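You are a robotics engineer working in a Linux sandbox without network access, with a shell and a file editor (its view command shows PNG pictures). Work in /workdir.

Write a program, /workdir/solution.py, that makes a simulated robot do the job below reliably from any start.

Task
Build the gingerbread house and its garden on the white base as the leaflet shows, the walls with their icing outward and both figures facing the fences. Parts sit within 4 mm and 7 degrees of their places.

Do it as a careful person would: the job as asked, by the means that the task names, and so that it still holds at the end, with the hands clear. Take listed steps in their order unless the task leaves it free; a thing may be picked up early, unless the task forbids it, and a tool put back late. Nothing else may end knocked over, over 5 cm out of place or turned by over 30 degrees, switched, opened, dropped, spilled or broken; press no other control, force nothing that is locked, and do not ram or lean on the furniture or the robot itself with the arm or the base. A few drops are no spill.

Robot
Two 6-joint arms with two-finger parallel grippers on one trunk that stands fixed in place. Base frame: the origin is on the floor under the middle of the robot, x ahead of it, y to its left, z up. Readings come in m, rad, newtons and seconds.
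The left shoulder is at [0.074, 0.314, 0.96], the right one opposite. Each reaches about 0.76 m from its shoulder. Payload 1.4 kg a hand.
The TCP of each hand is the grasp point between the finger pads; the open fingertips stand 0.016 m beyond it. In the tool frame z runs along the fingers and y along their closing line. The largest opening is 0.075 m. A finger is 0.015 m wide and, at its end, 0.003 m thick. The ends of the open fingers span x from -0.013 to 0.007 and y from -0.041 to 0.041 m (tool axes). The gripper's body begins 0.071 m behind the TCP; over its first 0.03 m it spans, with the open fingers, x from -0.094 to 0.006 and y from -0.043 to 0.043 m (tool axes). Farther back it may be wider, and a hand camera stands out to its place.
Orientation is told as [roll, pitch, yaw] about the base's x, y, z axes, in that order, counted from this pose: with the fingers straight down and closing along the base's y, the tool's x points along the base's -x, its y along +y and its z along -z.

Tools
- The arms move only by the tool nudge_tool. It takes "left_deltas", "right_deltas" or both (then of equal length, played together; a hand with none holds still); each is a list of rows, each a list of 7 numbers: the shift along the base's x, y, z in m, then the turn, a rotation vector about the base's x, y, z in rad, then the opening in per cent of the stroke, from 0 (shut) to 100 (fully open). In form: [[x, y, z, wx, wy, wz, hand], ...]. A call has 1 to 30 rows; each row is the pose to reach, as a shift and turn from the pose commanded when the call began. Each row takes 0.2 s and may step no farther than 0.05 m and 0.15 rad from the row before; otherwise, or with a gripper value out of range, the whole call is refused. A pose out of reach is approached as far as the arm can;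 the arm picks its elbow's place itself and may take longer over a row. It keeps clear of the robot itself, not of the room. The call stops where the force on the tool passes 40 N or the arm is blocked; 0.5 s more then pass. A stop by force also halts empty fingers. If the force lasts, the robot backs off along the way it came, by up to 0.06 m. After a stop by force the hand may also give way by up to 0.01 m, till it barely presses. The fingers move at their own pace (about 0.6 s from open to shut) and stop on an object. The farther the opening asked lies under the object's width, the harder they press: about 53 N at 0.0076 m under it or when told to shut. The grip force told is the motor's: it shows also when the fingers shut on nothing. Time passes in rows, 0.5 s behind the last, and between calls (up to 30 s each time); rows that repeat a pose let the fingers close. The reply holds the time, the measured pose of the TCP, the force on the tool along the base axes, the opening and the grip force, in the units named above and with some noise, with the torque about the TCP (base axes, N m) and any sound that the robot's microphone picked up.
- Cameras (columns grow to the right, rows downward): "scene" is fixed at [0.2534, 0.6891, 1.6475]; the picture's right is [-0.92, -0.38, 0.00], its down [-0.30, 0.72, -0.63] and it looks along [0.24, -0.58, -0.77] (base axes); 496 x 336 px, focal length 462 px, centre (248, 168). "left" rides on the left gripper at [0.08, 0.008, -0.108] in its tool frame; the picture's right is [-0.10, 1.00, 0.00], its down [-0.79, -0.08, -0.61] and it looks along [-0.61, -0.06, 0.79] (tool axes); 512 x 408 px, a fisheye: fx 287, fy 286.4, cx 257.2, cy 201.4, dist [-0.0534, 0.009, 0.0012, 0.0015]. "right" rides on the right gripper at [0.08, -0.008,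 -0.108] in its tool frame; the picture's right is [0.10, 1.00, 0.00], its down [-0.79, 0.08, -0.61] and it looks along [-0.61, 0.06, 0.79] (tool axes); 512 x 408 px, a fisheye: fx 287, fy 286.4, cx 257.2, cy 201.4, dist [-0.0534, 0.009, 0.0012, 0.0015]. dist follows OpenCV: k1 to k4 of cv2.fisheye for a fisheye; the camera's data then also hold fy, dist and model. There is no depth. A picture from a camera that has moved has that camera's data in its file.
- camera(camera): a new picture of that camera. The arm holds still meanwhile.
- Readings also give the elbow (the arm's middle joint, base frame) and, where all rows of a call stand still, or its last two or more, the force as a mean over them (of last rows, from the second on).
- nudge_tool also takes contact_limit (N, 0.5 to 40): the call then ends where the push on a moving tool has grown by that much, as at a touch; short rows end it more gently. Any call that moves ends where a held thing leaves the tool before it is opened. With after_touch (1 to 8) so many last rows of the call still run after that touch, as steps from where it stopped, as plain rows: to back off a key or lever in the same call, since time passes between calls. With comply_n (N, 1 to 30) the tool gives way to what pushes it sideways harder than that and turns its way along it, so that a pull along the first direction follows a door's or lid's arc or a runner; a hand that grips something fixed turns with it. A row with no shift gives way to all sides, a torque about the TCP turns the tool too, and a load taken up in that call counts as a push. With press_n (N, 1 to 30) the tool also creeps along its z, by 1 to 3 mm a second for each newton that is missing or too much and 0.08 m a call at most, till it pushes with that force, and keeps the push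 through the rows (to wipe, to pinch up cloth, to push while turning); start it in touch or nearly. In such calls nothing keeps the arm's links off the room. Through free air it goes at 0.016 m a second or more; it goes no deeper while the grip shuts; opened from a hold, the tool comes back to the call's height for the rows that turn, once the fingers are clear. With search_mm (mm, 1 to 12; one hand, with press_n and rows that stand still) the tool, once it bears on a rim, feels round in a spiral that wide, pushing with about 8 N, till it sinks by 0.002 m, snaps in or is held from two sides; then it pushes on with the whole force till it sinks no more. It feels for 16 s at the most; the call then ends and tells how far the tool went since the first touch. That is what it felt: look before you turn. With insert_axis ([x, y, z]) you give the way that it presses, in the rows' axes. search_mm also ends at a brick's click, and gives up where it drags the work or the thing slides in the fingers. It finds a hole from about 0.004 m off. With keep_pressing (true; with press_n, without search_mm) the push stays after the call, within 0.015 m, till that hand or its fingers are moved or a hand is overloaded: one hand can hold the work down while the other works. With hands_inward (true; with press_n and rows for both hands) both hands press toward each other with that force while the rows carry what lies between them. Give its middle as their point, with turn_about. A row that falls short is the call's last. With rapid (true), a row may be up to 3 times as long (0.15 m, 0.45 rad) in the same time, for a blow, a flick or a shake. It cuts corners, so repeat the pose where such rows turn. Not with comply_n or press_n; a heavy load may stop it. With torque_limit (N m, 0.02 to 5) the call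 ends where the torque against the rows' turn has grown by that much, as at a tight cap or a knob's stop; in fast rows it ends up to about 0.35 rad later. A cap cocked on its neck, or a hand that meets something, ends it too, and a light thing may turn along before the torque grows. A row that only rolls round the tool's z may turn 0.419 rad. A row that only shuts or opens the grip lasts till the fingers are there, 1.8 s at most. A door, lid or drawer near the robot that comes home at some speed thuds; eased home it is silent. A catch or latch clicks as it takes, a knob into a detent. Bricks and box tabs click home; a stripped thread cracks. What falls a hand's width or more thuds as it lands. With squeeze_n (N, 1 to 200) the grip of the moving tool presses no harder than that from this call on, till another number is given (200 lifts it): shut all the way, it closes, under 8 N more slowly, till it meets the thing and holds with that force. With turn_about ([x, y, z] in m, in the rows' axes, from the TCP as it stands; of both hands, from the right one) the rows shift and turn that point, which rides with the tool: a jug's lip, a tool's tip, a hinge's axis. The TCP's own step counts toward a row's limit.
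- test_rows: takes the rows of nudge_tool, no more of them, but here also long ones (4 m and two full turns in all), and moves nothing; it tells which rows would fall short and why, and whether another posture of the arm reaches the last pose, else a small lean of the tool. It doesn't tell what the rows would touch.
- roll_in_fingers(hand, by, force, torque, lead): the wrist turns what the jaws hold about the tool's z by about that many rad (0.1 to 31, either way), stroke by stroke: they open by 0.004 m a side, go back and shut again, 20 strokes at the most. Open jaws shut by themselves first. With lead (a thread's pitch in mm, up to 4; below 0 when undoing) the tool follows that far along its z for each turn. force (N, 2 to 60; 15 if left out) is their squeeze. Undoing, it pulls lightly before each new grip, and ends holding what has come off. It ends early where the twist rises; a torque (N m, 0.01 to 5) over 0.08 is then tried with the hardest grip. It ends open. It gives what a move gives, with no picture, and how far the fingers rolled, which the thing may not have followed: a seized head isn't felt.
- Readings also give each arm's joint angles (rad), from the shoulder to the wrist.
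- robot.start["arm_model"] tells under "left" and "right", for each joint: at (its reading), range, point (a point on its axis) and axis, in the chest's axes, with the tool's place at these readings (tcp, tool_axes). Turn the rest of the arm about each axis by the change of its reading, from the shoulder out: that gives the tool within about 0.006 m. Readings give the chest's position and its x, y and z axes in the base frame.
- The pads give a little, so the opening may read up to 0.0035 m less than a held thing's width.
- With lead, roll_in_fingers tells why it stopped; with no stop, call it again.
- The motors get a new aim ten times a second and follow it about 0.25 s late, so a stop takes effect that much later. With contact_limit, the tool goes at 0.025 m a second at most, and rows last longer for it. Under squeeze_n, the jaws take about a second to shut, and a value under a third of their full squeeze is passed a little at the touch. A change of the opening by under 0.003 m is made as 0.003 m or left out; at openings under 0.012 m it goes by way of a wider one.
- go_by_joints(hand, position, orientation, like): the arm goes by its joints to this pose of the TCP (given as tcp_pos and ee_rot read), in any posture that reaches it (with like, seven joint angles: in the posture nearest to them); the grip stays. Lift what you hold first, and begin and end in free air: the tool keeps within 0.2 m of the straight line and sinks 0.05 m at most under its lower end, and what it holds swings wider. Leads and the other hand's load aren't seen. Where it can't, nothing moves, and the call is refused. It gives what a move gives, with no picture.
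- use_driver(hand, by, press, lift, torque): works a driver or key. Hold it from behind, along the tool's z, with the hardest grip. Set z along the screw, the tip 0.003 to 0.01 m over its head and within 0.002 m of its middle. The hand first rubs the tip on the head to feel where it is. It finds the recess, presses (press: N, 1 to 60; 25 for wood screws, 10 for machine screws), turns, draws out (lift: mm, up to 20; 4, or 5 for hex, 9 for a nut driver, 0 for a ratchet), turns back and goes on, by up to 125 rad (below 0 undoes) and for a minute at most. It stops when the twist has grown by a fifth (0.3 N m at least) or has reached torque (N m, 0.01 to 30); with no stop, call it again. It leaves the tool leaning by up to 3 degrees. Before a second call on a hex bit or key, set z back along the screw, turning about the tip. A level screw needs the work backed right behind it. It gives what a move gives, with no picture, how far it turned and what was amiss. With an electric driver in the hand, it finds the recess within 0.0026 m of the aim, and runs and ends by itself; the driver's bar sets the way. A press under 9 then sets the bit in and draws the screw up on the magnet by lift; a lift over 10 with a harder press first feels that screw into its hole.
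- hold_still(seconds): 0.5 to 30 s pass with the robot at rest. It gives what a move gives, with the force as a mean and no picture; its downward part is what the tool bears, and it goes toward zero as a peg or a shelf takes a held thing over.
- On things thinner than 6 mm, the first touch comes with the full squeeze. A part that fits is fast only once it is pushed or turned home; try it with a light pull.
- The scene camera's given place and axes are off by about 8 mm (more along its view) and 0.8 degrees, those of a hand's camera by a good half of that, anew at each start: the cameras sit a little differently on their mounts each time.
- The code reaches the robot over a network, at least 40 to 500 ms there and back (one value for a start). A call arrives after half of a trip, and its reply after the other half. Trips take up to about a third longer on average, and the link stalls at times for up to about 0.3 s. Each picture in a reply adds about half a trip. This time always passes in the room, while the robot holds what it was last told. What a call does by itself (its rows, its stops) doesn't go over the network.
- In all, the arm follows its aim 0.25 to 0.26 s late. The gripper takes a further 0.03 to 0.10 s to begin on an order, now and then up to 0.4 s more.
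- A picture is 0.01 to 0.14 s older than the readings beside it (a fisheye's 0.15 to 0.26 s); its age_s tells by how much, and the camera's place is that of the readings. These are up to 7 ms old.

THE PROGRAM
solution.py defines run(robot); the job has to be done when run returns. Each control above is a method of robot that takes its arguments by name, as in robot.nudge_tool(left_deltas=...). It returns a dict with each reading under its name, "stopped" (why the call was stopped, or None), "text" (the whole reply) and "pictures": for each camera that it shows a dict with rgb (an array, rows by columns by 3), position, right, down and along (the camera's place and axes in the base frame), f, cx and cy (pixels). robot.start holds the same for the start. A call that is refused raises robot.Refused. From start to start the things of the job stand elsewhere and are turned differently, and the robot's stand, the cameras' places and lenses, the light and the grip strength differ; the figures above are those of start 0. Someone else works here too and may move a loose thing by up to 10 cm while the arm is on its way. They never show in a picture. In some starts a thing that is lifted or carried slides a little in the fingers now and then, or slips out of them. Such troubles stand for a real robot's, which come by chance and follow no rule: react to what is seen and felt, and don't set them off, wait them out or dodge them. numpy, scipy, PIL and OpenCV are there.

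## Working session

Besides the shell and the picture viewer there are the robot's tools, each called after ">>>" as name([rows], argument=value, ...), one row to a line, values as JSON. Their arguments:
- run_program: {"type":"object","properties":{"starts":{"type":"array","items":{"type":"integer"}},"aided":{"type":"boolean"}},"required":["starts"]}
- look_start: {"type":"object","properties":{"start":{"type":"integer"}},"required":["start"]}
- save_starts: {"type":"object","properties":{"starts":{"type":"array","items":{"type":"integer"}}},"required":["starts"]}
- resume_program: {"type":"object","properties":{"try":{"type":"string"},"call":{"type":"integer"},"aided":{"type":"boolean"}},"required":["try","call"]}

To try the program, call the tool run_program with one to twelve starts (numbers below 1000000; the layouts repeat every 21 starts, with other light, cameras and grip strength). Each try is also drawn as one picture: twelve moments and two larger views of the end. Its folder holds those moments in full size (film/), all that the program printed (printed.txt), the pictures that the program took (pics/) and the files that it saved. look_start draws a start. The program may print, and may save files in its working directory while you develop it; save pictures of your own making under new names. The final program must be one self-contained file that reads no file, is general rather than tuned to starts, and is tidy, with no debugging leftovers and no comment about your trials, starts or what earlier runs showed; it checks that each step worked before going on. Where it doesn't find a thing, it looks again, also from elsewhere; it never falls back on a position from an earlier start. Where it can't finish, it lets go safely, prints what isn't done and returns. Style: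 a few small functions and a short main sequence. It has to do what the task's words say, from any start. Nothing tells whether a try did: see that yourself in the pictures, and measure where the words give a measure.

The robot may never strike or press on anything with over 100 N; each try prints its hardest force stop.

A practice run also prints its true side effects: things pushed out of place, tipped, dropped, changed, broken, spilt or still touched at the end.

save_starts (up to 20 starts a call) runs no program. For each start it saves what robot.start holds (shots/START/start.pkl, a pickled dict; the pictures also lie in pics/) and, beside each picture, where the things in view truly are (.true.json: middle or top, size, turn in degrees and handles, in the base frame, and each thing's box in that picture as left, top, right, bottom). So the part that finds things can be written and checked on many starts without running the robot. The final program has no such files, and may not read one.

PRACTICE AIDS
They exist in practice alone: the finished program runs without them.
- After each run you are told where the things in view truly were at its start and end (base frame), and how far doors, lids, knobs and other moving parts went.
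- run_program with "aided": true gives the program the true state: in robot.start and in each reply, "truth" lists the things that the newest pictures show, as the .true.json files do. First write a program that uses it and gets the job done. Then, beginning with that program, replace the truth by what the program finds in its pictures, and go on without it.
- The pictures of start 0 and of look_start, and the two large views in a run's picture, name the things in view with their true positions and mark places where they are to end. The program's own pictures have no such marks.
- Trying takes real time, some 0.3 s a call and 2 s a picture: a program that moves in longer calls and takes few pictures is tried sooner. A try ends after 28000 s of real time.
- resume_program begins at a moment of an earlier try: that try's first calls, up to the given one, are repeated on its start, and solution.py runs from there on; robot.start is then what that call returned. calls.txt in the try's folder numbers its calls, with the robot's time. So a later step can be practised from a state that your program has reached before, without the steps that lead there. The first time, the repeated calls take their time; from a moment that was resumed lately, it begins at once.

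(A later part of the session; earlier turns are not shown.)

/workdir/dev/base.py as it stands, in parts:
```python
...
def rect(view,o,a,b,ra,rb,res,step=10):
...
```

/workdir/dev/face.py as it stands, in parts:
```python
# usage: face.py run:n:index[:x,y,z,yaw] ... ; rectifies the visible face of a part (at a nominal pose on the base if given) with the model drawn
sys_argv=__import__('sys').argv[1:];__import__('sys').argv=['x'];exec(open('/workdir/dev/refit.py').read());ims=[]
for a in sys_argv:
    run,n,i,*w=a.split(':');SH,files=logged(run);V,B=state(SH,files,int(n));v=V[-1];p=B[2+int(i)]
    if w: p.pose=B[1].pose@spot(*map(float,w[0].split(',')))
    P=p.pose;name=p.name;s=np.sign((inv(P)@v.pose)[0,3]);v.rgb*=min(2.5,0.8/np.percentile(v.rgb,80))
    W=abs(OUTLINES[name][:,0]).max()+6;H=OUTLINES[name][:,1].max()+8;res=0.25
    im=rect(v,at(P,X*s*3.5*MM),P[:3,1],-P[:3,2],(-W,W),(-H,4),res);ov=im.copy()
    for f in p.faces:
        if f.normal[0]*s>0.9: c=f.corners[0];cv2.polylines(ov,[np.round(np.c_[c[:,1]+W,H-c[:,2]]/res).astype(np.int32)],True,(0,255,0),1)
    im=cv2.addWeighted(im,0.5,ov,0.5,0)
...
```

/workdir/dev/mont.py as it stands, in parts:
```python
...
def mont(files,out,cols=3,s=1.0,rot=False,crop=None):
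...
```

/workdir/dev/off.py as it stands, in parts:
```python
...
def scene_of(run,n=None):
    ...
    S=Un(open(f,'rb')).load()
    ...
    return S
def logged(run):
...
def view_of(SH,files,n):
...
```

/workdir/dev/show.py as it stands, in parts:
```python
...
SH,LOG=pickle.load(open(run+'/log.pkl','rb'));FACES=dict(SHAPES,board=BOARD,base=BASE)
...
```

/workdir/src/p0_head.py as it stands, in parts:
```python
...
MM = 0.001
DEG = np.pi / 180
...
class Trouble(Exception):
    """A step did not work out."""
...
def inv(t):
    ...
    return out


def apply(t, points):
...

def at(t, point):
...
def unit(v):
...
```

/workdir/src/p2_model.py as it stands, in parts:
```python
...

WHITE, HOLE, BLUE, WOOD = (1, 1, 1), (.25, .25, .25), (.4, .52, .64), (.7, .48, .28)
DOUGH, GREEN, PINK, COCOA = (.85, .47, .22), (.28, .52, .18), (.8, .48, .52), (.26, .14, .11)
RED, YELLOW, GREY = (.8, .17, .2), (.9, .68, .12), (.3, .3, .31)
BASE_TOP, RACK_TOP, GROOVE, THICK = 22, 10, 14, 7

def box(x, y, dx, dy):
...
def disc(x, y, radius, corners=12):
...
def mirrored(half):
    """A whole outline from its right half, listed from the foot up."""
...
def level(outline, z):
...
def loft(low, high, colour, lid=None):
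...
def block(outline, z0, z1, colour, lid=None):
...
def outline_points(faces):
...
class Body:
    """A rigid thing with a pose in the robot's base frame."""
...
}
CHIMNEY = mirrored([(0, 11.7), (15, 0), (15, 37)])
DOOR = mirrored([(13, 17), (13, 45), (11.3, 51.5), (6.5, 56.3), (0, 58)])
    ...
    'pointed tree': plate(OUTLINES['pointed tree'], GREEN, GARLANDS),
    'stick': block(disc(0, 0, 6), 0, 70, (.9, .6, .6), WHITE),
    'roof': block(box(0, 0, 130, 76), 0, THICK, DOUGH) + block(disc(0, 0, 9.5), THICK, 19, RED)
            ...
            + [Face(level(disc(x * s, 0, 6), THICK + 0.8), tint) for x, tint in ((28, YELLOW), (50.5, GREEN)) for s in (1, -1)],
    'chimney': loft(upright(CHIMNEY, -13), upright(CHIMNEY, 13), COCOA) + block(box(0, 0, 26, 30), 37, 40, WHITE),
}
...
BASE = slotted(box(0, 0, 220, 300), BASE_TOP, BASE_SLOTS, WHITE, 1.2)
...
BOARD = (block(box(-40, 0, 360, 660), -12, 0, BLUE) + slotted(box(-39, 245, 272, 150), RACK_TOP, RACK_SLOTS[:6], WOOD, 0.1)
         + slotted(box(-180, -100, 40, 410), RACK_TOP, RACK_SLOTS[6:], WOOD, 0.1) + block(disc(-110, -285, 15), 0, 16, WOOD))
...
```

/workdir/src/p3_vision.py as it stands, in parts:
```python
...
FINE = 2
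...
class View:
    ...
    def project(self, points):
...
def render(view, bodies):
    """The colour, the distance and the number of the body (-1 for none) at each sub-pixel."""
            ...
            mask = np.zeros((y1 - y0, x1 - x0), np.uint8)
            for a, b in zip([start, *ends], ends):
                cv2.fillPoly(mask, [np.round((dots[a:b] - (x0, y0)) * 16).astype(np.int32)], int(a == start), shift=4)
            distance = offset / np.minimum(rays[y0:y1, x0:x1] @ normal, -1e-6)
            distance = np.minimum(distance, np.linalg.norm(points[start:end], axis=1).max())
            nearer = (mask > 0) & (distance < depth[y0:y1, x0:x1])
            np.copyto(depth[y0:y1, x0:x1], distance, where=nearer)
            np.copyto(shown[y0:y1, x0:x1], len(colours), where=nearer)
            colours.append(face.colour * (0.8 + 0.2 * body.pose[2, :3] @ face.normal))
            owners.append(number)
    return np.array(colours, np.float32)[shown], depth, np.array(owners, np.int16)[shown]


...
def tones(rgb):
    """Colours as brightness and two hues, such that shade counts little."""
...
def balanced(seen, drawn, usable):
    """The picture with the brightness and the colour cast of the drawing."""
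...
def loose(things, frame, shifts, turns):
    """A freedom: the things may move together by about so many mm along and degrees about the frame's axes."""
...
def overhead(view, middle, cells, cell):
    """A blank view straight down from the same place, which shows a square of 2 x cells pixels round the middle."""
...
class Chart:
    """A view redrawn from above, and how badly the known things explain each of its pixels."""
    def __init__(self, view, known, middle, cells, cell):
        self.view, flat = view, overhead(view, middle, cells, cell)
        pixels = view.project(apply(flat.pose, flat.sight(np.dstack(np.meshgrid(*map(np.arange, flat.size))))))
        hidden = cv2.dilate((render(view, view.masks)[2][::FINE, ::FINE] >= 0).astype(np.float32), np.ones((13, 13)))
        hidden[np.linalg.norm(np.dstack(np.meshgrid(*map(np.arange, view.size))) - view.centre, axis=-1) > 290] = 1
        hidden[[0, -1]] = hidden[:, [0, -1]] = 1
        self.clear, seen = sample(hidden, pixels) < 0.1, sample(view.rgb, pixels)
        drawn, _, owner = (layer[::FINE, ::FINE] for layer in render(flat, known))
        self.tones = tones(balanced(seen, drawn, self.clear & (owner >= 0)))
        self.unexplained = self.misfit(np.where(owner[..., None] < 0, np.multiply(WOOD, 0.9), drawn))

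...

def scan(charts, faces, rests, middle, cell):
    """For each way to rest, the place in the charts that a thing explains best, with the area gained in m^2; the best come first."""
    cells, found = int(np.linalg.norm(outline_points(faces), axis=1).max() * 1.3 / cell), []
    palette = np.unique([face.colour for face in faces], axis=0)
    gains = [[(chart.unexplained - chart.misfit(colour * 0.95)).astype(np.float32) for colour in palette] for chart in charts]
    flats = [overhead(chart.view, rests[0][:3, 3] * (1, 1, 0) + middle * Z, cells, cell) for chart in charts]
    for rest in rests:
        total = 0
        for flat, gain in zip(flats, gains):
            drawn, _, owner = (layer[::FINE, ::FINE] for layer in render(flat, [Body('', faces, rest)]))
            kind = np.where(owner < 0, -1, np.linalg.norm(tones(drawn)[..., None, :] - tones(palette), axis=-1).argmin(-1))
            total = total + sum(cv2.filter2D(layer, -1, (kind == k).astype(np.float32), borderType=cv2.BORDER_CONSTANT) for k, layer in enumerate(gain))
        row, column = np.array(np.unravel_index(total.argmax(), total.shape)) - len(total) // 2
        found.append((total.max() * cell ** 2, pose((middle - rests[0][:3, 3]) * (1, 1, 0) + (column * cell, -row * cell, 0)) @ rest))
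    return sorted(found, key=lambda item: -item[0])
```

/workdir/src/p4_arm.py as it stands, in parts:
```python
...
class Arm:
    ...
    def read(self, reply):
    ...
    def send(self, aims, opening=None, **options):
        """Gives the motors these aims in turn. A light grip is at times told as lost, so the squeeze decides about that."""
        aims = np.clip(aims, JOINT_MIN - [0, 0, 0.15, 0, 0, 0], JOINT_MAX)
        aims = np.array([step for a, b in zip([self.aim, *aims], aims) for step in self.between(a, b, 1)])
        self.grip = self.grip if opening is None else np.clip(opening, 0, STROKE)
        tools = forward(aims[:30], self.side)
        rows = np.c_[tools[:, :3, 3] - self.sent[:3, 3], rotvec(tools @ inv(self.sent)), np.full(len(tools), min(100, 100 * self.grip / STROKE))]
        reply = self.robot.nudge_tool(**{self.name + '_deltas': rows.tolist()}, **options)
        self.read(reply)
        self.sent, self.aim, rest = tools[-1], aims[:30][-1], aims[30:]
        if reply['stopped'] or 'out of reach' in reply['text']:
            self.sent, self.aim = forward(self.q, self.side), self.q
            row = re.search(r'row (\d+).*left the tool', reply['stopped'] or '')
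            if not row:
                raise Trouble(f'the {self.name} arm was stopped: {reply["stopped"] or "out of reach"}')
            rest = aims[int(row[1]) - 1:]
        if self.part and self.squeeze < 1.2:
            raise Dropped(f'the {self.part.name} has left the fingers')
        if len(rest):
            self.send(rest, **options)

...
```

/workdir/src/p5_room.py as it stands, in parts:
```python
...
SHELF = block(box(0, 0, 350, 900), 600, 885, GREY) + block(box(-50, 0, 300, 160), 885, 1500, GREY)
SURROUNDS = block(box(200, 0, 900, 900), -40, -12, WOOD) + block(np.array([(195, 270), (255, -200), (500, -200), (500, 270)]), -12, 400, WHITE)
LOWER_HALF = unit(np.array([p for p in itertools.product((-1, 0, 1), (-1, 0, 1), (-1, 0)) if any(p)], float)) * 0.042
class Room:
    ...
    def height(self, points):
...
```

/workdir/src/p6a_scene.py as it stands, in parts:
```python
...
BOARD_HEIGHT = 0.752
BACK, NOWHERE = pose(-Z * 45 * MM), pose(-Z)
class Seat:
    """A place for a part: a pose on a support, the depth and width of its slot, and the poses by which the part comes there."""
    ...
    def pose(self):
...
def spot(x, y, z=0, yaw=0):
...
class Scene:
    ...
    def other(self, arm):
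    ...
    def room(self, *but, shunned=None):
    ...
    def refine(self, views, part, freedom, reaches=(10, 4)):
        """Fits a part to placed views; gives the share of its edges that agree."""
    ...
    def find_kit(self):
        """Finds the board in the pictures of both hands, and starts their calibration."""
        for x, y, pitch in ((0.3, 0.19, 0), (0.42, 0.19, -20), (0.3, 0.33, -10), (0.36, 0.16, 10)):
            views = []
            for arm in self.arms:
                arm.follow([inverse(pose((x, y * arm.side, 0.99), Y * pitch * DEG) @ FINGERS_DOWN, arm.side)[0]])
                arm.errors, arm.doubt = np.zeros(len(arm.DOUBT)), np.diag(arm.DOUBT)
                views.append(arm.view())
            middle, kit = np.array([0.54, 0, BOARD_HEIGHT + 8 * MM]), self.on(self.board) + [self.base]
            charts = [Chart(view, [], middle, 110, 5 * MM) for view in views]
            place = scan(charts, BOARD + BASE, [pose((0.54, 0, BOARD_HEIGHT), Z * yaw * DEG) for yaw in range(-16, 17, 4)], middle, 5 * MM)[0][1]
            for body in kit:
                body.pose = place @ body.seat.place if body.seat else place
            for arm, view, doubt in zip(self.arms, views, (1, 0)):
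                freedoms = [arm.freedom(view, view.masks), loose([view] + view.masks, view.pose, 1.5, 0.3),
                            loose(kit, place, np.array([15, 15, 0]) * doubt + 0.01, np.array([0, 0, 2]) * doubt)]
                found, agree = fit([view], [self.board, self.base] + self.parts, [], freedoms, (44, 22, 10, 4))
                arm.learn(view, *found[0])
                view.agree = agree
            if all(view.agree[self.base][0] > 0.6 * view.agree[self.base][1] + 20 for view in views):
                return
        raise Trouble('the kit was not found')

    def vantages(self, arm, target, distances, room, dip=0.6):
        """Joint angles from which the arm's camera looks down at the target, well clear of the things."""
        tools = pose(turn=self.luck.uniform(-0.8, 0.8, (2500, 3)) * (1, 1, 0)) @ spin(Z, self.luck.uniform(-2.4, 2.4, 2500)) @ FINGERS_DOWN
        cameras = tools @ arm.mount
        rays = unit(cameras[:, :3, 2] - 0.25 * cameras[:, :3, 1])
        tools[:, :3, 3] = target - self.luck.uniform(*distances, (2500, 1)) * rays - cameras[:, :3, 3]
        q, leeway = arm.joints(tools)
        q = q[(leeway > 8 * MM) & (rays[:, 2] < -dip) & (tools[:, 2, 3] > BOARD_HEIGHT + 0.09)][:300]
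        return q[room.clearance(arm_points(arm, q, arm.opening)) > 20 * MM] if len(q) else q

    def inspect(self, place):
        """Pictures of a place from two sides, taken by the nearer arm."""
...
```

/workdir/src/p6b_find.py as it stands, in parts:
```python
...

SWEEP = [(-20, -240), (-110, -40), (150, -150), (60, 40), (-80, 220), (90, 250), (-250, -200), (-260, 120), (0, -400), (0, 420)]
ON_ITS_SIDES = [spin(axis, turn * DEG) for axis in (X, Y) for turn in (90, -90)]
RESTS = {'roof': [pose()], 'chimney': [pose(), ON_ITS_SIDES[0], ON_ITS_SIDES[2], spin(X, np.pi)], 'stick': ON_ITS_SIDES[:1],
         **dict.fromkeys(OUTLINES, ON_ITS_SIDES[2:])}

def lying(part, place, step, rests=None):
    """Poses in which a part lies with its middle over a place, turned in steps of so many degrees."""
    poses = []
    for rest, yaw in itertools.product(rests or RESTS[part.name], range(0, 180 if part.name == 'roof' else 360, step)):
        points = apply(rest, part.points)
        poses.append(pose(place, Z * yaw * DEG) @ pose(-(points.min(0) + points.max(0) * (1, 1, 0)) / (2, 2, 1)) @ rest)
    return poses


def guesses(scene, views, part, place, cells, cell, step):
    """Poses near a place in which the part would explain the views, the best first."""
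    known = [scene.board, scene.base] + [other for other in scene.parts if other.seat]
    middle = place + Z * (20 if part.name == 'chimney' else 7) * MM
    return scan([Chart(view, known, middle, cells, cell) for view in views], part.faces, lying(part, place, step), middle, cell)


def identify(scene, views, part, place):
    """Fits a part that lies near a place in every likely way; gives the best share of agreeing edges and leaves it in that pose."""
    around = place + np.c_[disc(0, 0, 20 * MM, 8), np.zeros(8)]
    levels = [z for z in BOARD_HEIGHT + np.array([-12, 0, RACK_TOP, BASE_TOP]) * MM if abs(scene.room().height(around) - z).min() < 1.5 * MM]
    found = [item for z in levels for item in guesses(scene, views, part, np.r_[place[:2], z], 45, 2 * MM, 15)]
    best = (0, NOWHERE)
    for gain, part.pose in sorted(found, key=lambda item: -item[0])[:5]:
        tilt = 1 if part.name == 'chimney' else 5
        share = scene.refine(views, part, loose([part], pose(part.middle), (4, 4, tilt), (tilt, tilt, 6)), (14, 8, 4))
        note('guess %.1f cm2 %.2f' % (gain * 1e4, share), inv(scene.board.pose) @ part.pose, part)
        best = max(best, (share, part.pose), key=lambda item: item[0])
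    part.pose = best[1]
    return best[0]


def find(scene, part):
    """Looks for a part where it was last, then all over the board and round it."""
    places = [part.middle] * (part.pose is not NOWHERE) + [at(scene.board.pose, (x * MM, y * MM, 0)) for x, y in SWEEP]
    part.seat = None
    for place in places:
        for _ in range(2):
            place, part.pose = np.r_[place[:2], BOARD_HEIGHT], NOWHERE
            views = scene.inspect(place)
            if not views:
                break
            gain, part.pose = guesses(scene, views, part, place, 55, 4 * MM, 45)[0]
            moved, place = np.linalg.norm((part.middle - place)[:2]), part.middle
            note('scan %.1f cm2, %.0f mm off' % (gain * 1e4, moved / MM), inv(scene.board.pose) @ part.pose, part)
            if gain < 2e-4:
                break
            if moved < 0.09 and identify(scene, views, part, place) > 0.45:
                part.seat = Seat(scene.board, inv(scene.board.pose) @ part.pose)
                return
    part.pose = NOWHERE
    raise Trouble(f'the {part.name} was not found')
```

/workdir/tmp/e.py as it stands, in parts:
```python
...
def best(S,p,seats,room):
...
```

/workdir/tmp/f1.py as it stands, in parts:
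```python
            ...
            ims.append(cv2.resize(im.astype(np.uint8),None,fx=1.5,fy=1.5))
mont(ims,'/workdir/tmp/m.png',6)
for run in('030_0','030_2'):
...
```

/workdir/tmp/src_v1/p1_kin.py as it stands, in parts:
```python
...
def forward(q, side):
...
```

```bash
cd /workdir; cat > dev/ed.py <<'E'
def sub(f,a,b):
    f='/workdir/src/'+[x for x in __import__('os').listdir('/workdir/src') if x.startswith(f)][0]
    s=open(f).read();assert s.count(a)==1,(f,a,s.count(a));open(f,'w').write(s.replace(a,b))
def cut(f,a,b,new):
    f='/workdir/src/'+[x for x in __import__('os').listdir('/workdir/src') if x.startswith(f)][0]
    s=open(f).read();i=s.index(a);j=s.index(b,i) if b else len(s);open(f,'w').write(s[:i]+new+s[j:])
E
python3 - <<'E'
exec(open('/workdir/dev/ed.py').read())
cut('p2','WHITE, HOLE','BASE_TOP,','''WHITE, HOLE, BLUE, WOOD = (1, 1, 1), (.27, .27, .27), (.45, .48, .52), (.58, .44, .29)
DOUGH, GREEN, PINK, COCOA = (.73, .45, .25), (.32, .54, .27), (.82, .56, .58), (.24, .15, .12)
RED, YELLOW, GREY = (.7, .15, .14), (.8, .58, .12), (.3, .3, .31)
''')
sub('p2',"(.9, .6, .6), WHITE)","(.9, .62, .62), WHITE)")
sub('p3',"(0.8 + 0.2 * body.pose[2, :3] @ face.normal)","(0.65 + 0.35 * body.pose[2, :3] @ face.normal)")
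cut('p3',"        self.tones = tones(balanced","def scan(",'''        self.tones = tones(balanced(cv2.GaussianBlur(seen, (0, 0), 2 * MM / cell), drawn, self.clear & (owner >= 0)))
        self.unexplained = self.misfit(np.where(owner[..., None] < 0, WOOD, cv2.GaussianBlur(drawn, (0, 0), 2 * MM / cell)))

    def misfit(self, colour):
        return np.minimum(np.linalg.norm(self.tones - tones(colour), axis=-1) / 0.2, 1) * self.clear


''')
cut('p3',"def scan(",None,'''def scan(charts, faces, rests, middle, cell, allowed=1):
    """For each way to rest, the place in the charts that a thing explains best, with the area gained in m^2; the best come first."""
    cells, found = int(np.linalg.norm(outline_points(faces), axis=1).max() * 1.3 / cell), []
    palette = np.array([colour * shade for colour in np.unique([face.colour for face in faces], axis=0) for shade in (1, 0.65)])
    gains = [[(chart.unexplained - chart.misfit(colour)).astype(np.float32) for colour in palette] for chart in charts]
    flats = [overhead(chart.view, middle, cells, cell) for chart in charts]
    for rest in rests:
        total = 0
        for flat, gain in zip(flats, gains):
            drawn, _, owner = (layer[::FINE, ::FINE] for layer in render(flat, [Body('', faces, rest)]))
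            kind = np.where(owner < 0, -1, np.linalg.norm(drawn[..., None, :] - palette, axis=-1).argmin(-1))
            total = total + sum(cv2.filter2D(gain[k], -1, (kind == k).astype(np.float32), borderType=cv2.BORDER_CONSTANT) for k in np.unique(kind)[1:])
        total = total * allowed
        row, column = np.array(np.unravel_index(total.argmax(), total.shape)) - len(total) // 2
        found.append((total.max() * cell ** 2, pose((column * cell, -row * cell, 0)) @ rest))
    return sorted(found, key=lambda item: -item[0])
''')
sub('p3',"for k in np.unique(kind)[1:])","for k in np.unique(kind[kind >= 0]))")
sub('p6a',"unit(cameras[:, :3, 2] - 0.25 * cameras[:, :3, 1])","unit(cameras[:, :3, 2] - 0.3 * cameras[:, :3, 1])")
cut('p6b',"    return scan([Chart","def identify",'''    steps = np.arange(-cells, cells + 1) * cell
    x, y, _ = np.moveaxis(apply(inv(scene.board.pose), middle + np.dstack(np.broadcast_arrays(steps, -steps[:, None], 0))), -1, 0)
    charts = [Chart(view, known, middle, cells, cell) for view in views]
    return scan(charts, part.faces, lying(part, place, step), middle, cell, (abs(x) < 260 * MM) & (abs(y - 40 * MM) < 390 * MM))


''')
sub('p6b',"[part.middle] * (part.pose is not NOWHERE)","[part.middle] * int(part.pose[2, 3] > 0)")
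sub('p6b',"(-250, -200), (-260, 120), (0, -400), (0, 420)]","(-200, -200), (-200, 120), (180, 100), (0, 380)]")
sub('p4','''        if reply['stopped'] or 'out of reach' in reply['text']:
            self.sent, self.aim = forward(self.q, self.side), self.q
''','''        if reply['stopped'] or 'out of reach' in reply['text']:
            self.sent, self.aim = forward(self.q, self.side), self.q
        if reply['stopped']:
''')
sub('p4','''{reply["stopped"] or "out of reach"}''','''{reply["stopped"]}''')
E
cat > tmp/f3.py <<'E'
exec(open('/workdir/dev/off.py').read())
for run,n1,pl in(('030_0',38,(-55,-222)),('030_0',64,(110,-246)),('030_0',86,(-141,26)),('030_6',40,(-23,-248)),('030_6',52,(71,-287)),('030_6',44,(153,-274)),('030_2',62,(175,-133)),('030_2',95,(175,-133)),('030_2',85,(106,-268))):
    S=scene_of(run);SH,files,LOG=logged(run);V=[view_of(SH,files,n) for n in sorted(n for n in files if n<=n1)[-2:]]
    place=at(S.board.pose,(pl[0]*MM+.02,pl[1]*MM-.01,0));print(run,n1,pl)
    for p in S.parts[11::2]:
        t=time.time();g,p.pose=guesses(S,V,p,place,55,4*MM,45)[0];note('%s scan %.1f'%(p.name,g*1e4),inv(S.board.pose)@p.pose)
        if g>2e-4:
            n0,note=note,lambda *a:0;s=identify(S,V,p,p.middle);note=n0;note('   -> %.2f %.1fs'%(s,time.time()-t),inv(S.board.pose)@p.pose)
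        if p.name=='roof' and g>2e-4 and s>.45: p.seat=Seat(S.board,inv(S.board.pose)@p.pose)
        else: p.pose=NOWHERE
E
python3 tmp/f3.py
```

```text
030_0 38 (-55, -222)
   roof scan 42.1 [ -54.9 -219.8    0. ] [ 0.   0.  -0.7]
      -> 0.87 3.6s [ -54.5 -222.6    0.1] [-0.8  0.3  6.1]
   chimney scan 4.8 [  84.4 -285.4   15. ] [  0.8 126.9 126.9]
      -> 0.23 4.1s [  67.3 -292.5   14.9] [ 39.7 102.6 102.8]
030_0 64 (110, -246)
   roof scan 41.4 [ 110.1 -247.8    0. ] [ 0.   0.  44.3]
      -> 0.88 3.3s [ 110.8 -246.3   -0.4] [-0.5 -0.  45.9]
   chimney scan 15.7 [ 259.4 -141.5    0. ] [ 0.   0.  89.3]
      -> 0.02 4.0s [ 260.8 -140.9  -12. ] [ 0.   0.  44.9]
030_0 86 (-141, 26)
   roof scan 0.2 [  32.8 -165.9    0. ] [ 0.   0.  -0.7]
   chimney scan 14.9 [-144.8   32.3   40. ] [128.  126.5   0. ]
      -> 0.53 4.8s [-140.5   34.7   39.9] [ 106.2 -145.3   -0. ]
030_6 40 (-23, -248)
   roof scan 73.7 [ -23.  -250.1    0. ] [ 0.   0.  90.2]
      -> 0.90 3.2s [ -22.8 -248.8   -0.7] [-0.2 -0.4 89.9]
   chimney scan 17.3 [ 181.3 -349.4   40. ] [ 68.6 166.4   0. ]
      -> 0.02 3.9s [ 224.9 -349.8   28. ] [127.5 127.1   0. ]
030_6 52 (71, -287)
   roof scan 39.0 [ -21.2 -245.4    0. ] [ 0.   0.  90.2]
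      -> 0.92 3.5s [ -23.  -248.6   -0.5] [-0.1  0.6 89.9]
   chimney scan 9.1 [  71.  -289.1    0. ] [ 0.   0.  45.2]
      -> 0.82 4.1s [  71.4 -288.    -0.3] [-0.3 -0.4 29. ]
030_6 44 (153, -274)
   roof scan 26.9 [ -27.1 -248.7    0. ] [ 0.   0.  90.2]
      -> 0.93 3.1s [ -22.9 -248.9   -0.6] [ 0.6  0.1 90. ]
   chimney scan 37.8 [ 177.2 -348.    40. ] [127.1 127.5   0. ]
      -> 0.09 3.8s [ 214.  -344.6   27.7] [126.3 128.1  -0.1]
030_2 62 (175, -133)
   roof scan 17.8 [ -26.8 -247.5    0. ] [ 0.  0. 87.]
      -> 0.14 3.5s [ -41.2 -280.9    1.3] [ 0.8 -1.6 98.8]
   chimney scan 13.5 [205.2  52.7   0. ] [ 0.  0. 42.]
      -> 0.09 4.0s [199.9  96.7 -12. ] [-0.1 -0.  11.4]
030_2 95 (175, -133)
   roof scan 10.2 [ -30.8 -247.3    0. ] [ 0.  0. 87.]
      -> 0.89 3.1s [ -22.3 -248.    -0.2] [-0.3  0.1 90. ]
   chimney scan 13.0 [ 270.8 -112.8   15. ] [ 84.2 -37.5 -37.5]
      -> 0.22 3.7s [274.1 -27.2   3.1] [ 84.3 -37.2 -37.3]
030_2 85 (106, -268)
   roof scan 54.7 [ -20.5 -246.3    0. ] [ 0.  0. 87.]
      -> 0.91 3.2s [ -22.7 -248.4   -0.6] [-0.4 -0.1 89.8]
   chimney scan 7.5 [240.3 -83.7   0. ] [ 0.  0. 42.]
      -> 0.14 3.9s [271.1   6.8   1.2] [ 120.8   13.  -120.8]
```

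```bash
cd /workdir; cat > tmp/f4.py <<'E'
exec(open('/workdir/dev/off.py').read())
ims=[]
for run,pl in(('030_0',(-141,26,20)),('030_6',(71,-287,20)),('030_2',(175,-133,3)),('030_12',(174,-135,1))):
    S=scene_of(run);SH,files,LOG=logged(run);c=at(S.board.pose,np.array(pl)*MM);L=[]
    for n in sorted(files):
        if n>8 and any(x[0]==n for x in SH):
            v=view_of(SH,files,n);u=v.project(c[None])[0]
            if 50<u[0]<460 and 50<u[1]<360 and render(v,v.masks+v.bodies[:13])[1][int(u[1]*2),int(u[0]*2)]>np.linalg.norm(v.pose[:3,3]-c)-0.01: L.append((np.linalg.norm(v.pose[:3,3]-c),n,v,u))
    L.sort(key=lambda t:t[0]);print(run,[x[1] for x in L[:5]])
    for d,n,v,u in (L*5)[:5]:
        im=cv2.resize(cv2.getRectSubPix(v.rgb,(100,100),tuple(u)),None,fx=2.5,fy=2.5,interpolation=cv2.INTER_CUBIC);im=np.clip(im*180*min(2,0.9/np.percentile(v.rgb,85)),0,255).astype(np.uint8)[::-1,::-1,::-1].copy()
        cv2.putText(im,'%s %d'%(run,n),(4,14),0,0.45,(0,255,255),1);ims.append(im)
mont(ims,'/workdir/tmp/m.png',5)
E
python3 tmp/f4.py
```

```text
030_0 [59, 82, 57, 97, 16]
030_6 [54, 40, 50, 52, 42]
030_2 [52, 54, 36, 56, 21]
030_12 [46, 48, 72, 22, 38]
```

View /workdir/tmp/m.png

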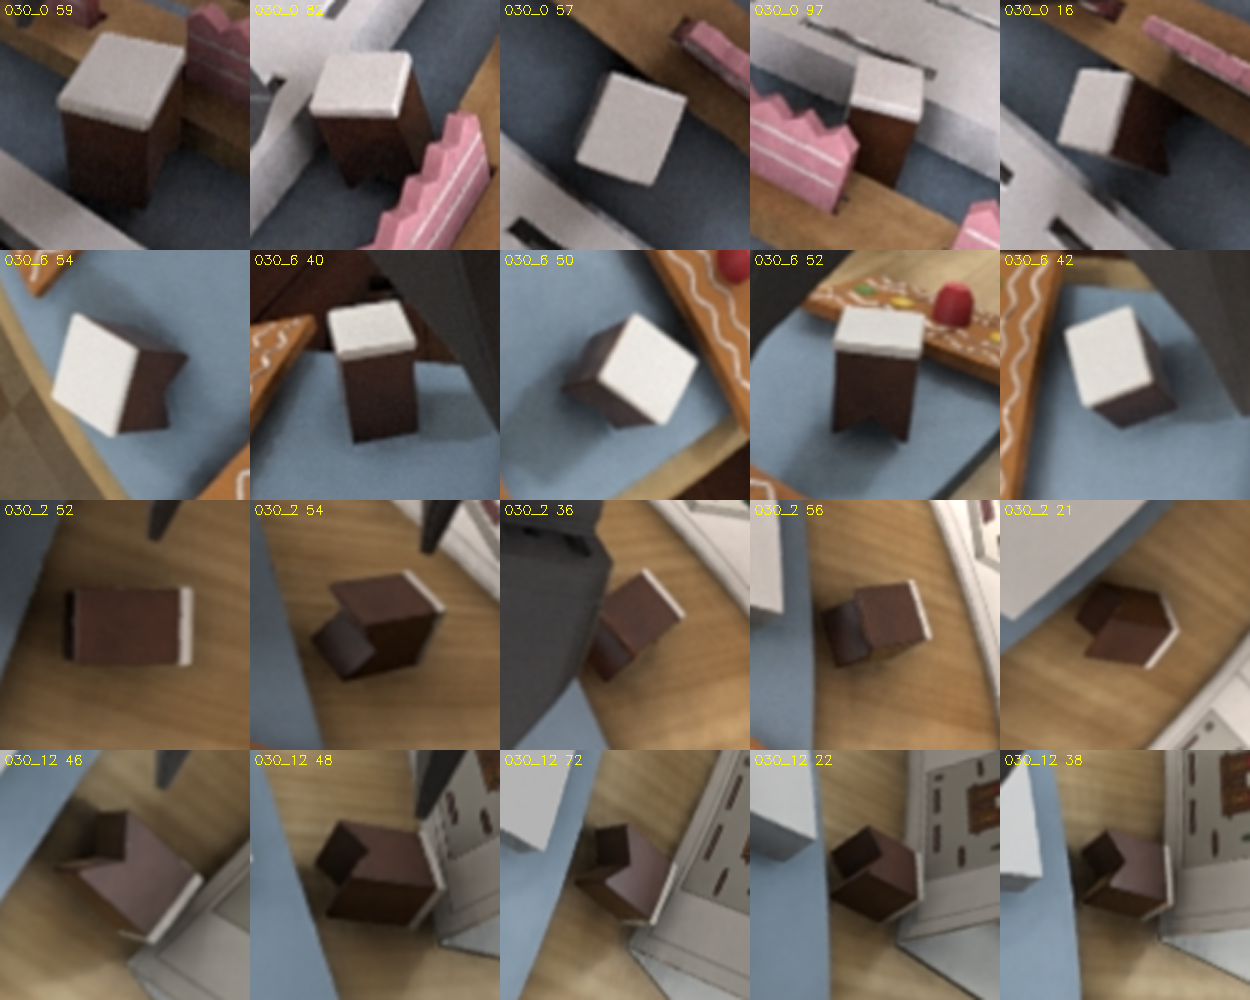

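```bash
cd /workdir; cat > tmp/f5.py <<'E'
exec(open('/workdir/dev/off.py').read())
ims=[]
for run,n in(('030_12',72),('030_12',22),('030_2',56),('030_2',21),('030_0',None),('030_6',None)):
    S=scene_of(run);SH,files,LOG=logged(run);K=S.board.pose
    if n is None:
        c=at(K,(0.2,-0.1,0));n=min((n for n in files if n>8 and any(x[0]==n for x in SH)),key=lambda n:np.linalg.norm(view_of(SH,files,n).project(c[None])[0]-(256,150)))
    v=view_of(SH,files,n);v.rgb*=min(2,0.9/np.percentile(v.rgb,85))
    im=rect(v,at(K,-Z*12*MM),-K[:3,1],-K[:3,0],(-150,370),(-380,-100),1.1,50);cv2.putText(im,'%s %d'%(run,n),(40,40),0,0.5,(0,255,255),1);ims.append(im)
mont(ims,'/workdir/tmp/m.png',3)
E
python3 tmp/f5.py; python3 dev/show.py 030_12 1.3 2 72r 60r; cp tmp/m.png tmp/m2.png; python3 tmp/f5.py
```

```text
Traceback (most recent call last):
  File "/workdir/dev/show.py", line 10, in <module>
    n=int(a.rstrip('r'));v=load(files[n]);sh=[x for x in SH if x[0]==n]
                                ~~~~~^^^
KeyError: 60
```

View /workdir/tmp/m.png

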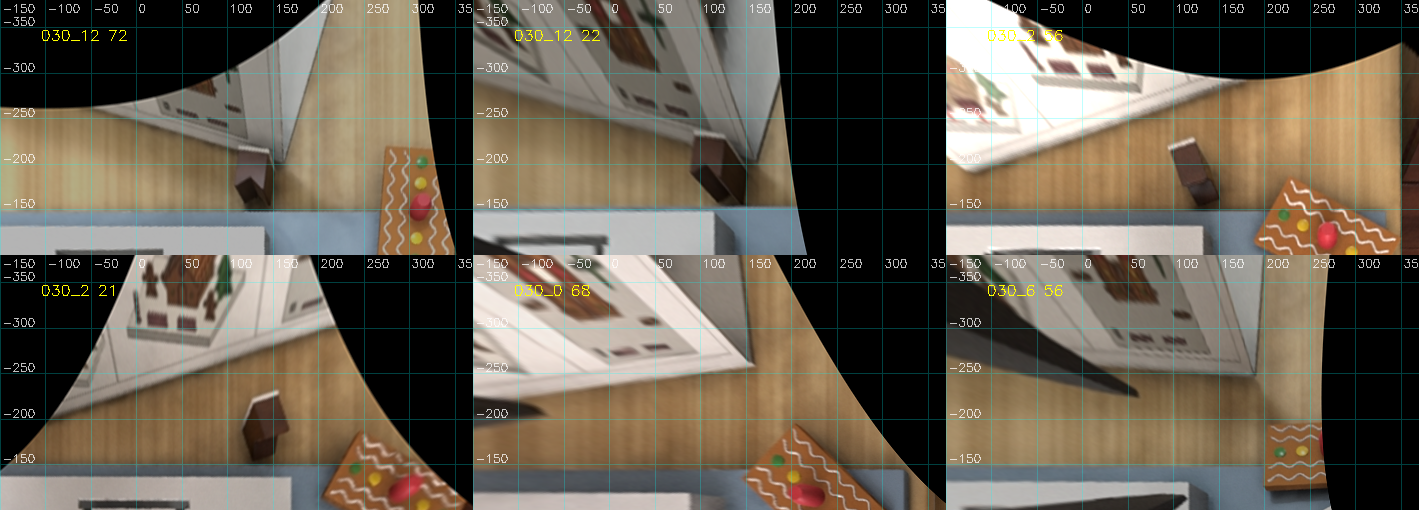

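```bash
cd /workdir; python3 - <<'E'
exec(open('/workdir/dev/ed.py').read())
sub('p2',"CHIMNEY = mirrored([(0, 11.7), (15, 0), (15, 37)])","CHIMNEY = mirrored([(0, 11.7), (15, 0), (15, 36.5)])")
sub('p2',"block(box(0, 0, 26, 30), 37, 40, WHITE)","block(box(0, 0, 26, 30), 36.5, 40, WHITE)")
sub('p2',"(.24, .15, .12)","(.27, .16, .13)")
sub('p5',"block(np.array([(195, 270), (255, -200), (500, -200), (500, 270)]), -12, 400, WHITE)","loft(level(box(350, 50, 306, 500), -12), level(box(400, 50, 206, 500), 330), WHITE)")
cut('p3',"def scan(",None,'''def scan(charts, faces, rests, middle, cell, allowed=1):
    """For each way to rest, the place in the charts that a thing explains best, with the area gained in m^2.

    What it would explain just round itself counts against a place, as that tells of something larger.
    """
    cells, found = int(np.linalg.norm(outline_points(faces), axis=1).max() * 1.3 / cell) + 3, []
    palette = np.array([colour * shade for colour in np.unique([face.colour for face in faces], axis=0) for shade in (1, 0.65)])
    gains = [[(chart.unexplained - chart.misfit(colour)).astype(np.float32) for colour in palette] for chart in charts]
    flats = [overhead(chart.view, middle, cells, cell) for chart in charts]
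    for rest in rests:
        total = 0
        for flat, gain in zip(flats, gains):
            drawn, _, owner = (layer[::FINE, ::FINE] for layer in render(flat, [Body('', faces, rest)]))
            kind = np.where(owner < 0, -1, np.linalg.norm(drawn[..., None, :] - palette, axis=-1).argmin(-1))
            ring = cv2.dilate((owner >= 0).astype(np.uint8), np.ones((2 * round(8 * MM / cell) + 1,) * 2)) & (owner < 0)
            layers = [(gain[k], kind == k) for k in np.unique(kind[kind >= 0])]
            layers.append((-np.maximum(max(layers, key=lambda layer: layer[1].sum())[0], 0), ring))
            total = total + sum(cv2.filter2D(layer, -1, shape.astype(np.float32), borderType=cv2.BORDER_CONSTANT) for layer, shape in layers)
        total = total * allowed
        row, column = np.array(np.unravel_index(total.argmax(), total.shape)) - len(total) // 2
        found.append((total.max() * cell ** 2, pose((column * cell, -row * cell, 0)) @ rest))
    return found


def leaders(scored, count=1):
    """Of (score, ...) tuples, those that score highest."""
    return sorted(scored, key=lambda item: -item[0])[:count]
''')
sub('p6a',"place = scan(charts, BOARD + BASE, [pose((0.54, 0, BOARD_HEIGHT), Z * yaw * DEG) for yaw in range(-16, 17, 4)], middle, 5 * MM)[0][1]",
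 "rests = [pose((0.54, 0, BOARD_HEIGHT), Z * yaw * DEG) for yaw in range(-16, 17, 4)]\n            place = leaders(scan(charts, BOARD + BASE, rests, middle, 5 * MM))[0][1]")
cut('p6b',"def lying(",None,'''def lying(part, place, rest, yaw):
    """The pose in which a part lies with its middle over a place."""
    points = apply(rest, part.points)
    return pose(place, Z * yaw * DEG) @ pose(-(points.min(0) + points.max(0) * (1, 1, 0)) / (2, 2, 1)) @ rest


def guesses(scene, views, part, place, cells, cell, step, rejected=()):
    """For each way to rest, the two poses near a place in which the part would explain the views best."""
    known = [scene.board, scene.base] + [other for other in scene.parts if other.seat]
    middle, steps = place + Z * (20 if part.name == 'chimney' else 7) * MM, np.arange(-cells, cells + 1) * cell
    grid = middle + np.dstack(np.broadcast_arrays(steps, -steps[:, None], 0))
    allowed = (abs(apply(inv(scene.board.pose), grid)[..., :2] - (0, 40 * MM)) < (240 * MM, 390 * MM)).all(-1)
    for wrong in rejected:
        allowed &= np.linalg.norm((grid - wrong)[..., :2], axis=-1) > 35 * MM
    charts, yaws = [Chart(view, known, middle, cells, cell) for view in views], range(0, 180 if part.name == 'roof' else 360, step)
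    return [item for rest in RESTS[part.name]
            for item in leaders(scan(charts, part.faces, [lying(part, place, rest, yaw) for yaw in yaws], middle, cell, allowed), 2)]


def identify(scene, views, part, place):
    """Fits a part that lies near a place in every likely way; gives the best share of agreeing edges and leaves it in that pose."""
    heights = scene.room().height(place + level(disc(0, 0, 20 * MM, 8), 0))
    levels = [z for z in BOARD_HEIGHT + np.array([-12, 0, RACK_TOP, BASE_TOP]) * MM if abs(heights - z).min() < 1.5 * MM]
    found, fits = [item for z in levels for item in guesses(scene, views, part, np.r_[place[:2], z], 25, 2 * MM, 15)], [(0, NOWHERE)]
    for gain, part.pose in leaders(found, 6):
        if gain > 0.4 * leaders(found)[0][0]:
            tilt = 1 if part.name == 'chimney' else 5
            fits.append((scene.refine(views, part, loose([part], pose(part.middle), (4, 4, tilt), (tilt, tilt, 6)), (14, 8, 4)), part.pose))
            note('guess %.1f cm2 %.2f' % (gain * 1e4, fits[-1][0]), inv(scene.board.pose) @ part.pose, part)
    share, part.pose = leaders(fits)[0]
    return share


def find(scene, part):
    """Looks for a part where it was last, then all over the board and round it."""
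    places = [part.middle] * int(part.pose[2, 3] > 0) + [at(scene.board.pose, (x * MM, y * MM, 0)) for x, y in SWEEP]
    part.seat, part.pose = None, NOWHERE
    for place in (np.r_[place[:2], BOARD_HEIGHT] for place in places):
        views, rejected = scene.inspect(place), []
        while views and len(rejected) < 4:
            gain, part.pose = leaders(guesses(scene, views, part, place, 50, 4 * MM, 45, rejected))[0]
            note('scan %.1f cm2' % (gain * 1e4), inv(scene.board.pose) @ part.pose, part)
            if gain < 2e-4:
                break
            rejected.append(part.middle)
            share = identify(scene, views, part, part.middle)
            if share > 0.3 and (share < 0.7 or np.linalg.norm((part.middle - place)[:2]) > 0.1):
                share = identify(scene, scene.inspect(part.middle) or views, part, part.middle)
            if share > 0.5:
                part.seat = Seat(scene.board, inv(scene.board.pose) @ part.pose)
                return
        part.pose = NOWHERE
    raise Trouble(f'the {part.name} was not found')
''')
E
cat > tmp/f3.py <<'E'
exec(open('/workdir/dev/off.py').read())
n0=note
for run,ns,pl,i in(('030_0',(57,59),(-141,26),13),('030_0',(82,97),(-141,26),13),('030_6',(40,54),(71,-287),13),('030_6',(50,52),(71,-287),13),('030_2',(52,54),(175,-133),13),('030_2',(21,56),(175,-133),13),('030_12',(46,48),(174,-135),13),('030_12',(22,72),(174,-135),13),('030_6',(50,52),(153,-274),12),('030_12',(46,48),(135,-303),12)):
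    S=scene_of(run);SH,files,LOG=logged(run);V=[view_of(SH,files,n) for n in ns];p=S.parts[i];rej=[]
    if i==12: S.parts[11].pose=S.board.pose@spot(-23,-248,0,90);S.parts[11].seat=1
    place=at(S.board.pose,(pl[0]*MM-.03,pl[1]*MM-.03,0));print(run,ns,pl)
    for _ in range(3):
        t=time.time();g,p.pose=leaders(guesses(S,V,p,place,50,4*MM,45,rej))[0]
        if g<2e-4: break
        rej.append(p.middle);R=[];note=lambda t,*a:R.append(t[6:]);s=identify(S,V,p,p.middle);print('   scan %.1f -> %.2f %.1fs'%(g*1e4,s,time.time()-t),at(inv(S.board.pose),p.middle)*1e3,'up',p.pose[2,:3],'|'.join(R).replace(' cm2',''))
        if s>.5: break
E
python3 tmp/f3.py; python3 dev/face.py 028_14:294:6 2>&1 | tail -1
```

```text
030_0 (57, 59) (-141, 26)
   scan 14.8 -> 0.69 4.3s [-141.6   26.    20.1] up [ 0. -0.  1.] 15.3 0.67|15.3 0.69|8.9 0.24|8.9 0.24
030_0 (82, 97) (-141, 26)
   scan 9.2 -> 0.73 3.3s [-142.1   25.2   19.5] up [-0. -0.  1.] 9.3 0.73|9.3 0.73
030_6 (40, 54) (71, -287)
   scan 8.8 -> 0.09 4.2s [ 206.8 -348.1    3. ] up [0. 1. 0.] 10.1 0.09|8.8 0.06|8.8 0.06|8.7 0.04|8.5 0.05|7.4 0.05
   scan 8.4 -> 0.10 3.9s [ 193.9 -350.5    8.3] up [ 0.  0. -1.] 10.1 0.07|10.0 0.10|10.0 0.10|9.7 0.07|8.9 0.07|8.7 0.00
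   scan 6.0 -> 0.11 4.0s [ 178.9 -351.4    8. ] up [-0.  0. -1.] 7.7 0.11|7.7 0.11|5.3 0.06|5.0 0.10|4.0 0.02|4.0 0.02
030_6 (50, 52) (71, -287)
   scan 7.5 -> 0.47 2.5s [  71.2 -285.8   20. ] up [-0.  0.  1.] 7.7 0.47|7.7 0.47
   scan 2.5 -> 0.03 4.0s [ 201.3 -164.2   30.1] up [0. 0. 1.] 1.3 0.03|1.3 0.03|1.3 0.00|1.3 0.00
   scan 2.4 -> 0.03 2.2s [ 221.7 -160.7    7.9] up [ 0. -0.  1.] 1.4 0.03|1.4 0.03
030_2 (52, 54) (175, -133)
   scan 7.6 -> 0.10 3.1s [235.4  38.    3.2] up [-0.  1.  0.] 6.0 0.09|5.7 0.08|5.7 0.08|5.6 0.10
   scan 6.5 -> 0.12 4.6s [201.5  82.4  23. ] up [-1.  0. -0.] 10.3 0.08|10.3 0.08|8.3 0.05|8.3 0.05|7.1 0.12|6.9 0.12
   scan 5.7 -> 0.00 0.4s [ -464.1   113.7 -1732. ] up [0. 0. 1.] 
030_2 (21, 56) (175, -133)
   scan 14.9 -> 0.05 3.8s [238.2  12.6  37. ] up [-0.  1.  0.] 11.5 0.04|11.5 0.04|8.4 0.04|7.6 0.04|5.0 0.05
   scan 14.8 -> 0.00 0.4s [ -464.1   113.7 -1732. ] up [0. 0. 1.] 
   scan 14.4 -> 0.00 0.4s [ -464.1   113.7 -1732. ] up [0. 0. 1.] 
030_12 (46, 48) (174, -135)
   scan 4.7 -> 0.00 0.6s [ -551.9    17.8 -1732. ] up [0. 0. 1.] 
   scan 2.9 -> 0.35 3.8s [ -52.6 -284.    19.9] up [ 0.  0. -1.] 0.0 0.07|0.0 0.00|0.0 0.05|0.0 0.03|0.0 0.35|0.0 0.35
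   scan 2.8 -> 0.30 3.8s [ 174.8 -136.     1.3] up [-1. -0.  0.] 9.3 0.15|9.3 0.15|7.9 0.14|7.8 0.30|7.7 0.10|7.7 0.15
030_12 (22, 72) (174, -135)
   scan 11.0 -> 0.03 4.2s [ 235.5 -156.2    1. ] up [-1. -0.  0.] 11.9 0.01|11.9 0.01|8.7 0.03|8.3 0.02|6.3 0.02|5.7 0.03
   scan 9.8 -> 0.03 4.1s [ 204.  -191.3    8. ] up [-0. -0.  1.] 10.1 0.02|7.6 0.01|7.3 0.01|6.6 0.03|5.2 0.03|5.2 0.03
   scan 7.7 -> 0.00 0.5s [ -551.9    17.8 -1732. ] up [0. 0. 1.] 
030_6 (50, 52) (153, -274)
030_12 (46, 48) (135, -303)
   scan 20.8 -> 0.00 1.1s [ -551.9    17.8 -1740. ] up [0. 0. 1.] 
   scan 19.1 -> 0.06 1.8s [ 186.7 -345.4   -1.3] up [-0. -0.  1.] 0.0 0.06|0.0 0.00
   scan 5.4 -> 0.00 1.3s [ -551.9    17.8 -1740. ] up [0. 0. 1.] 0.0 0.00
```

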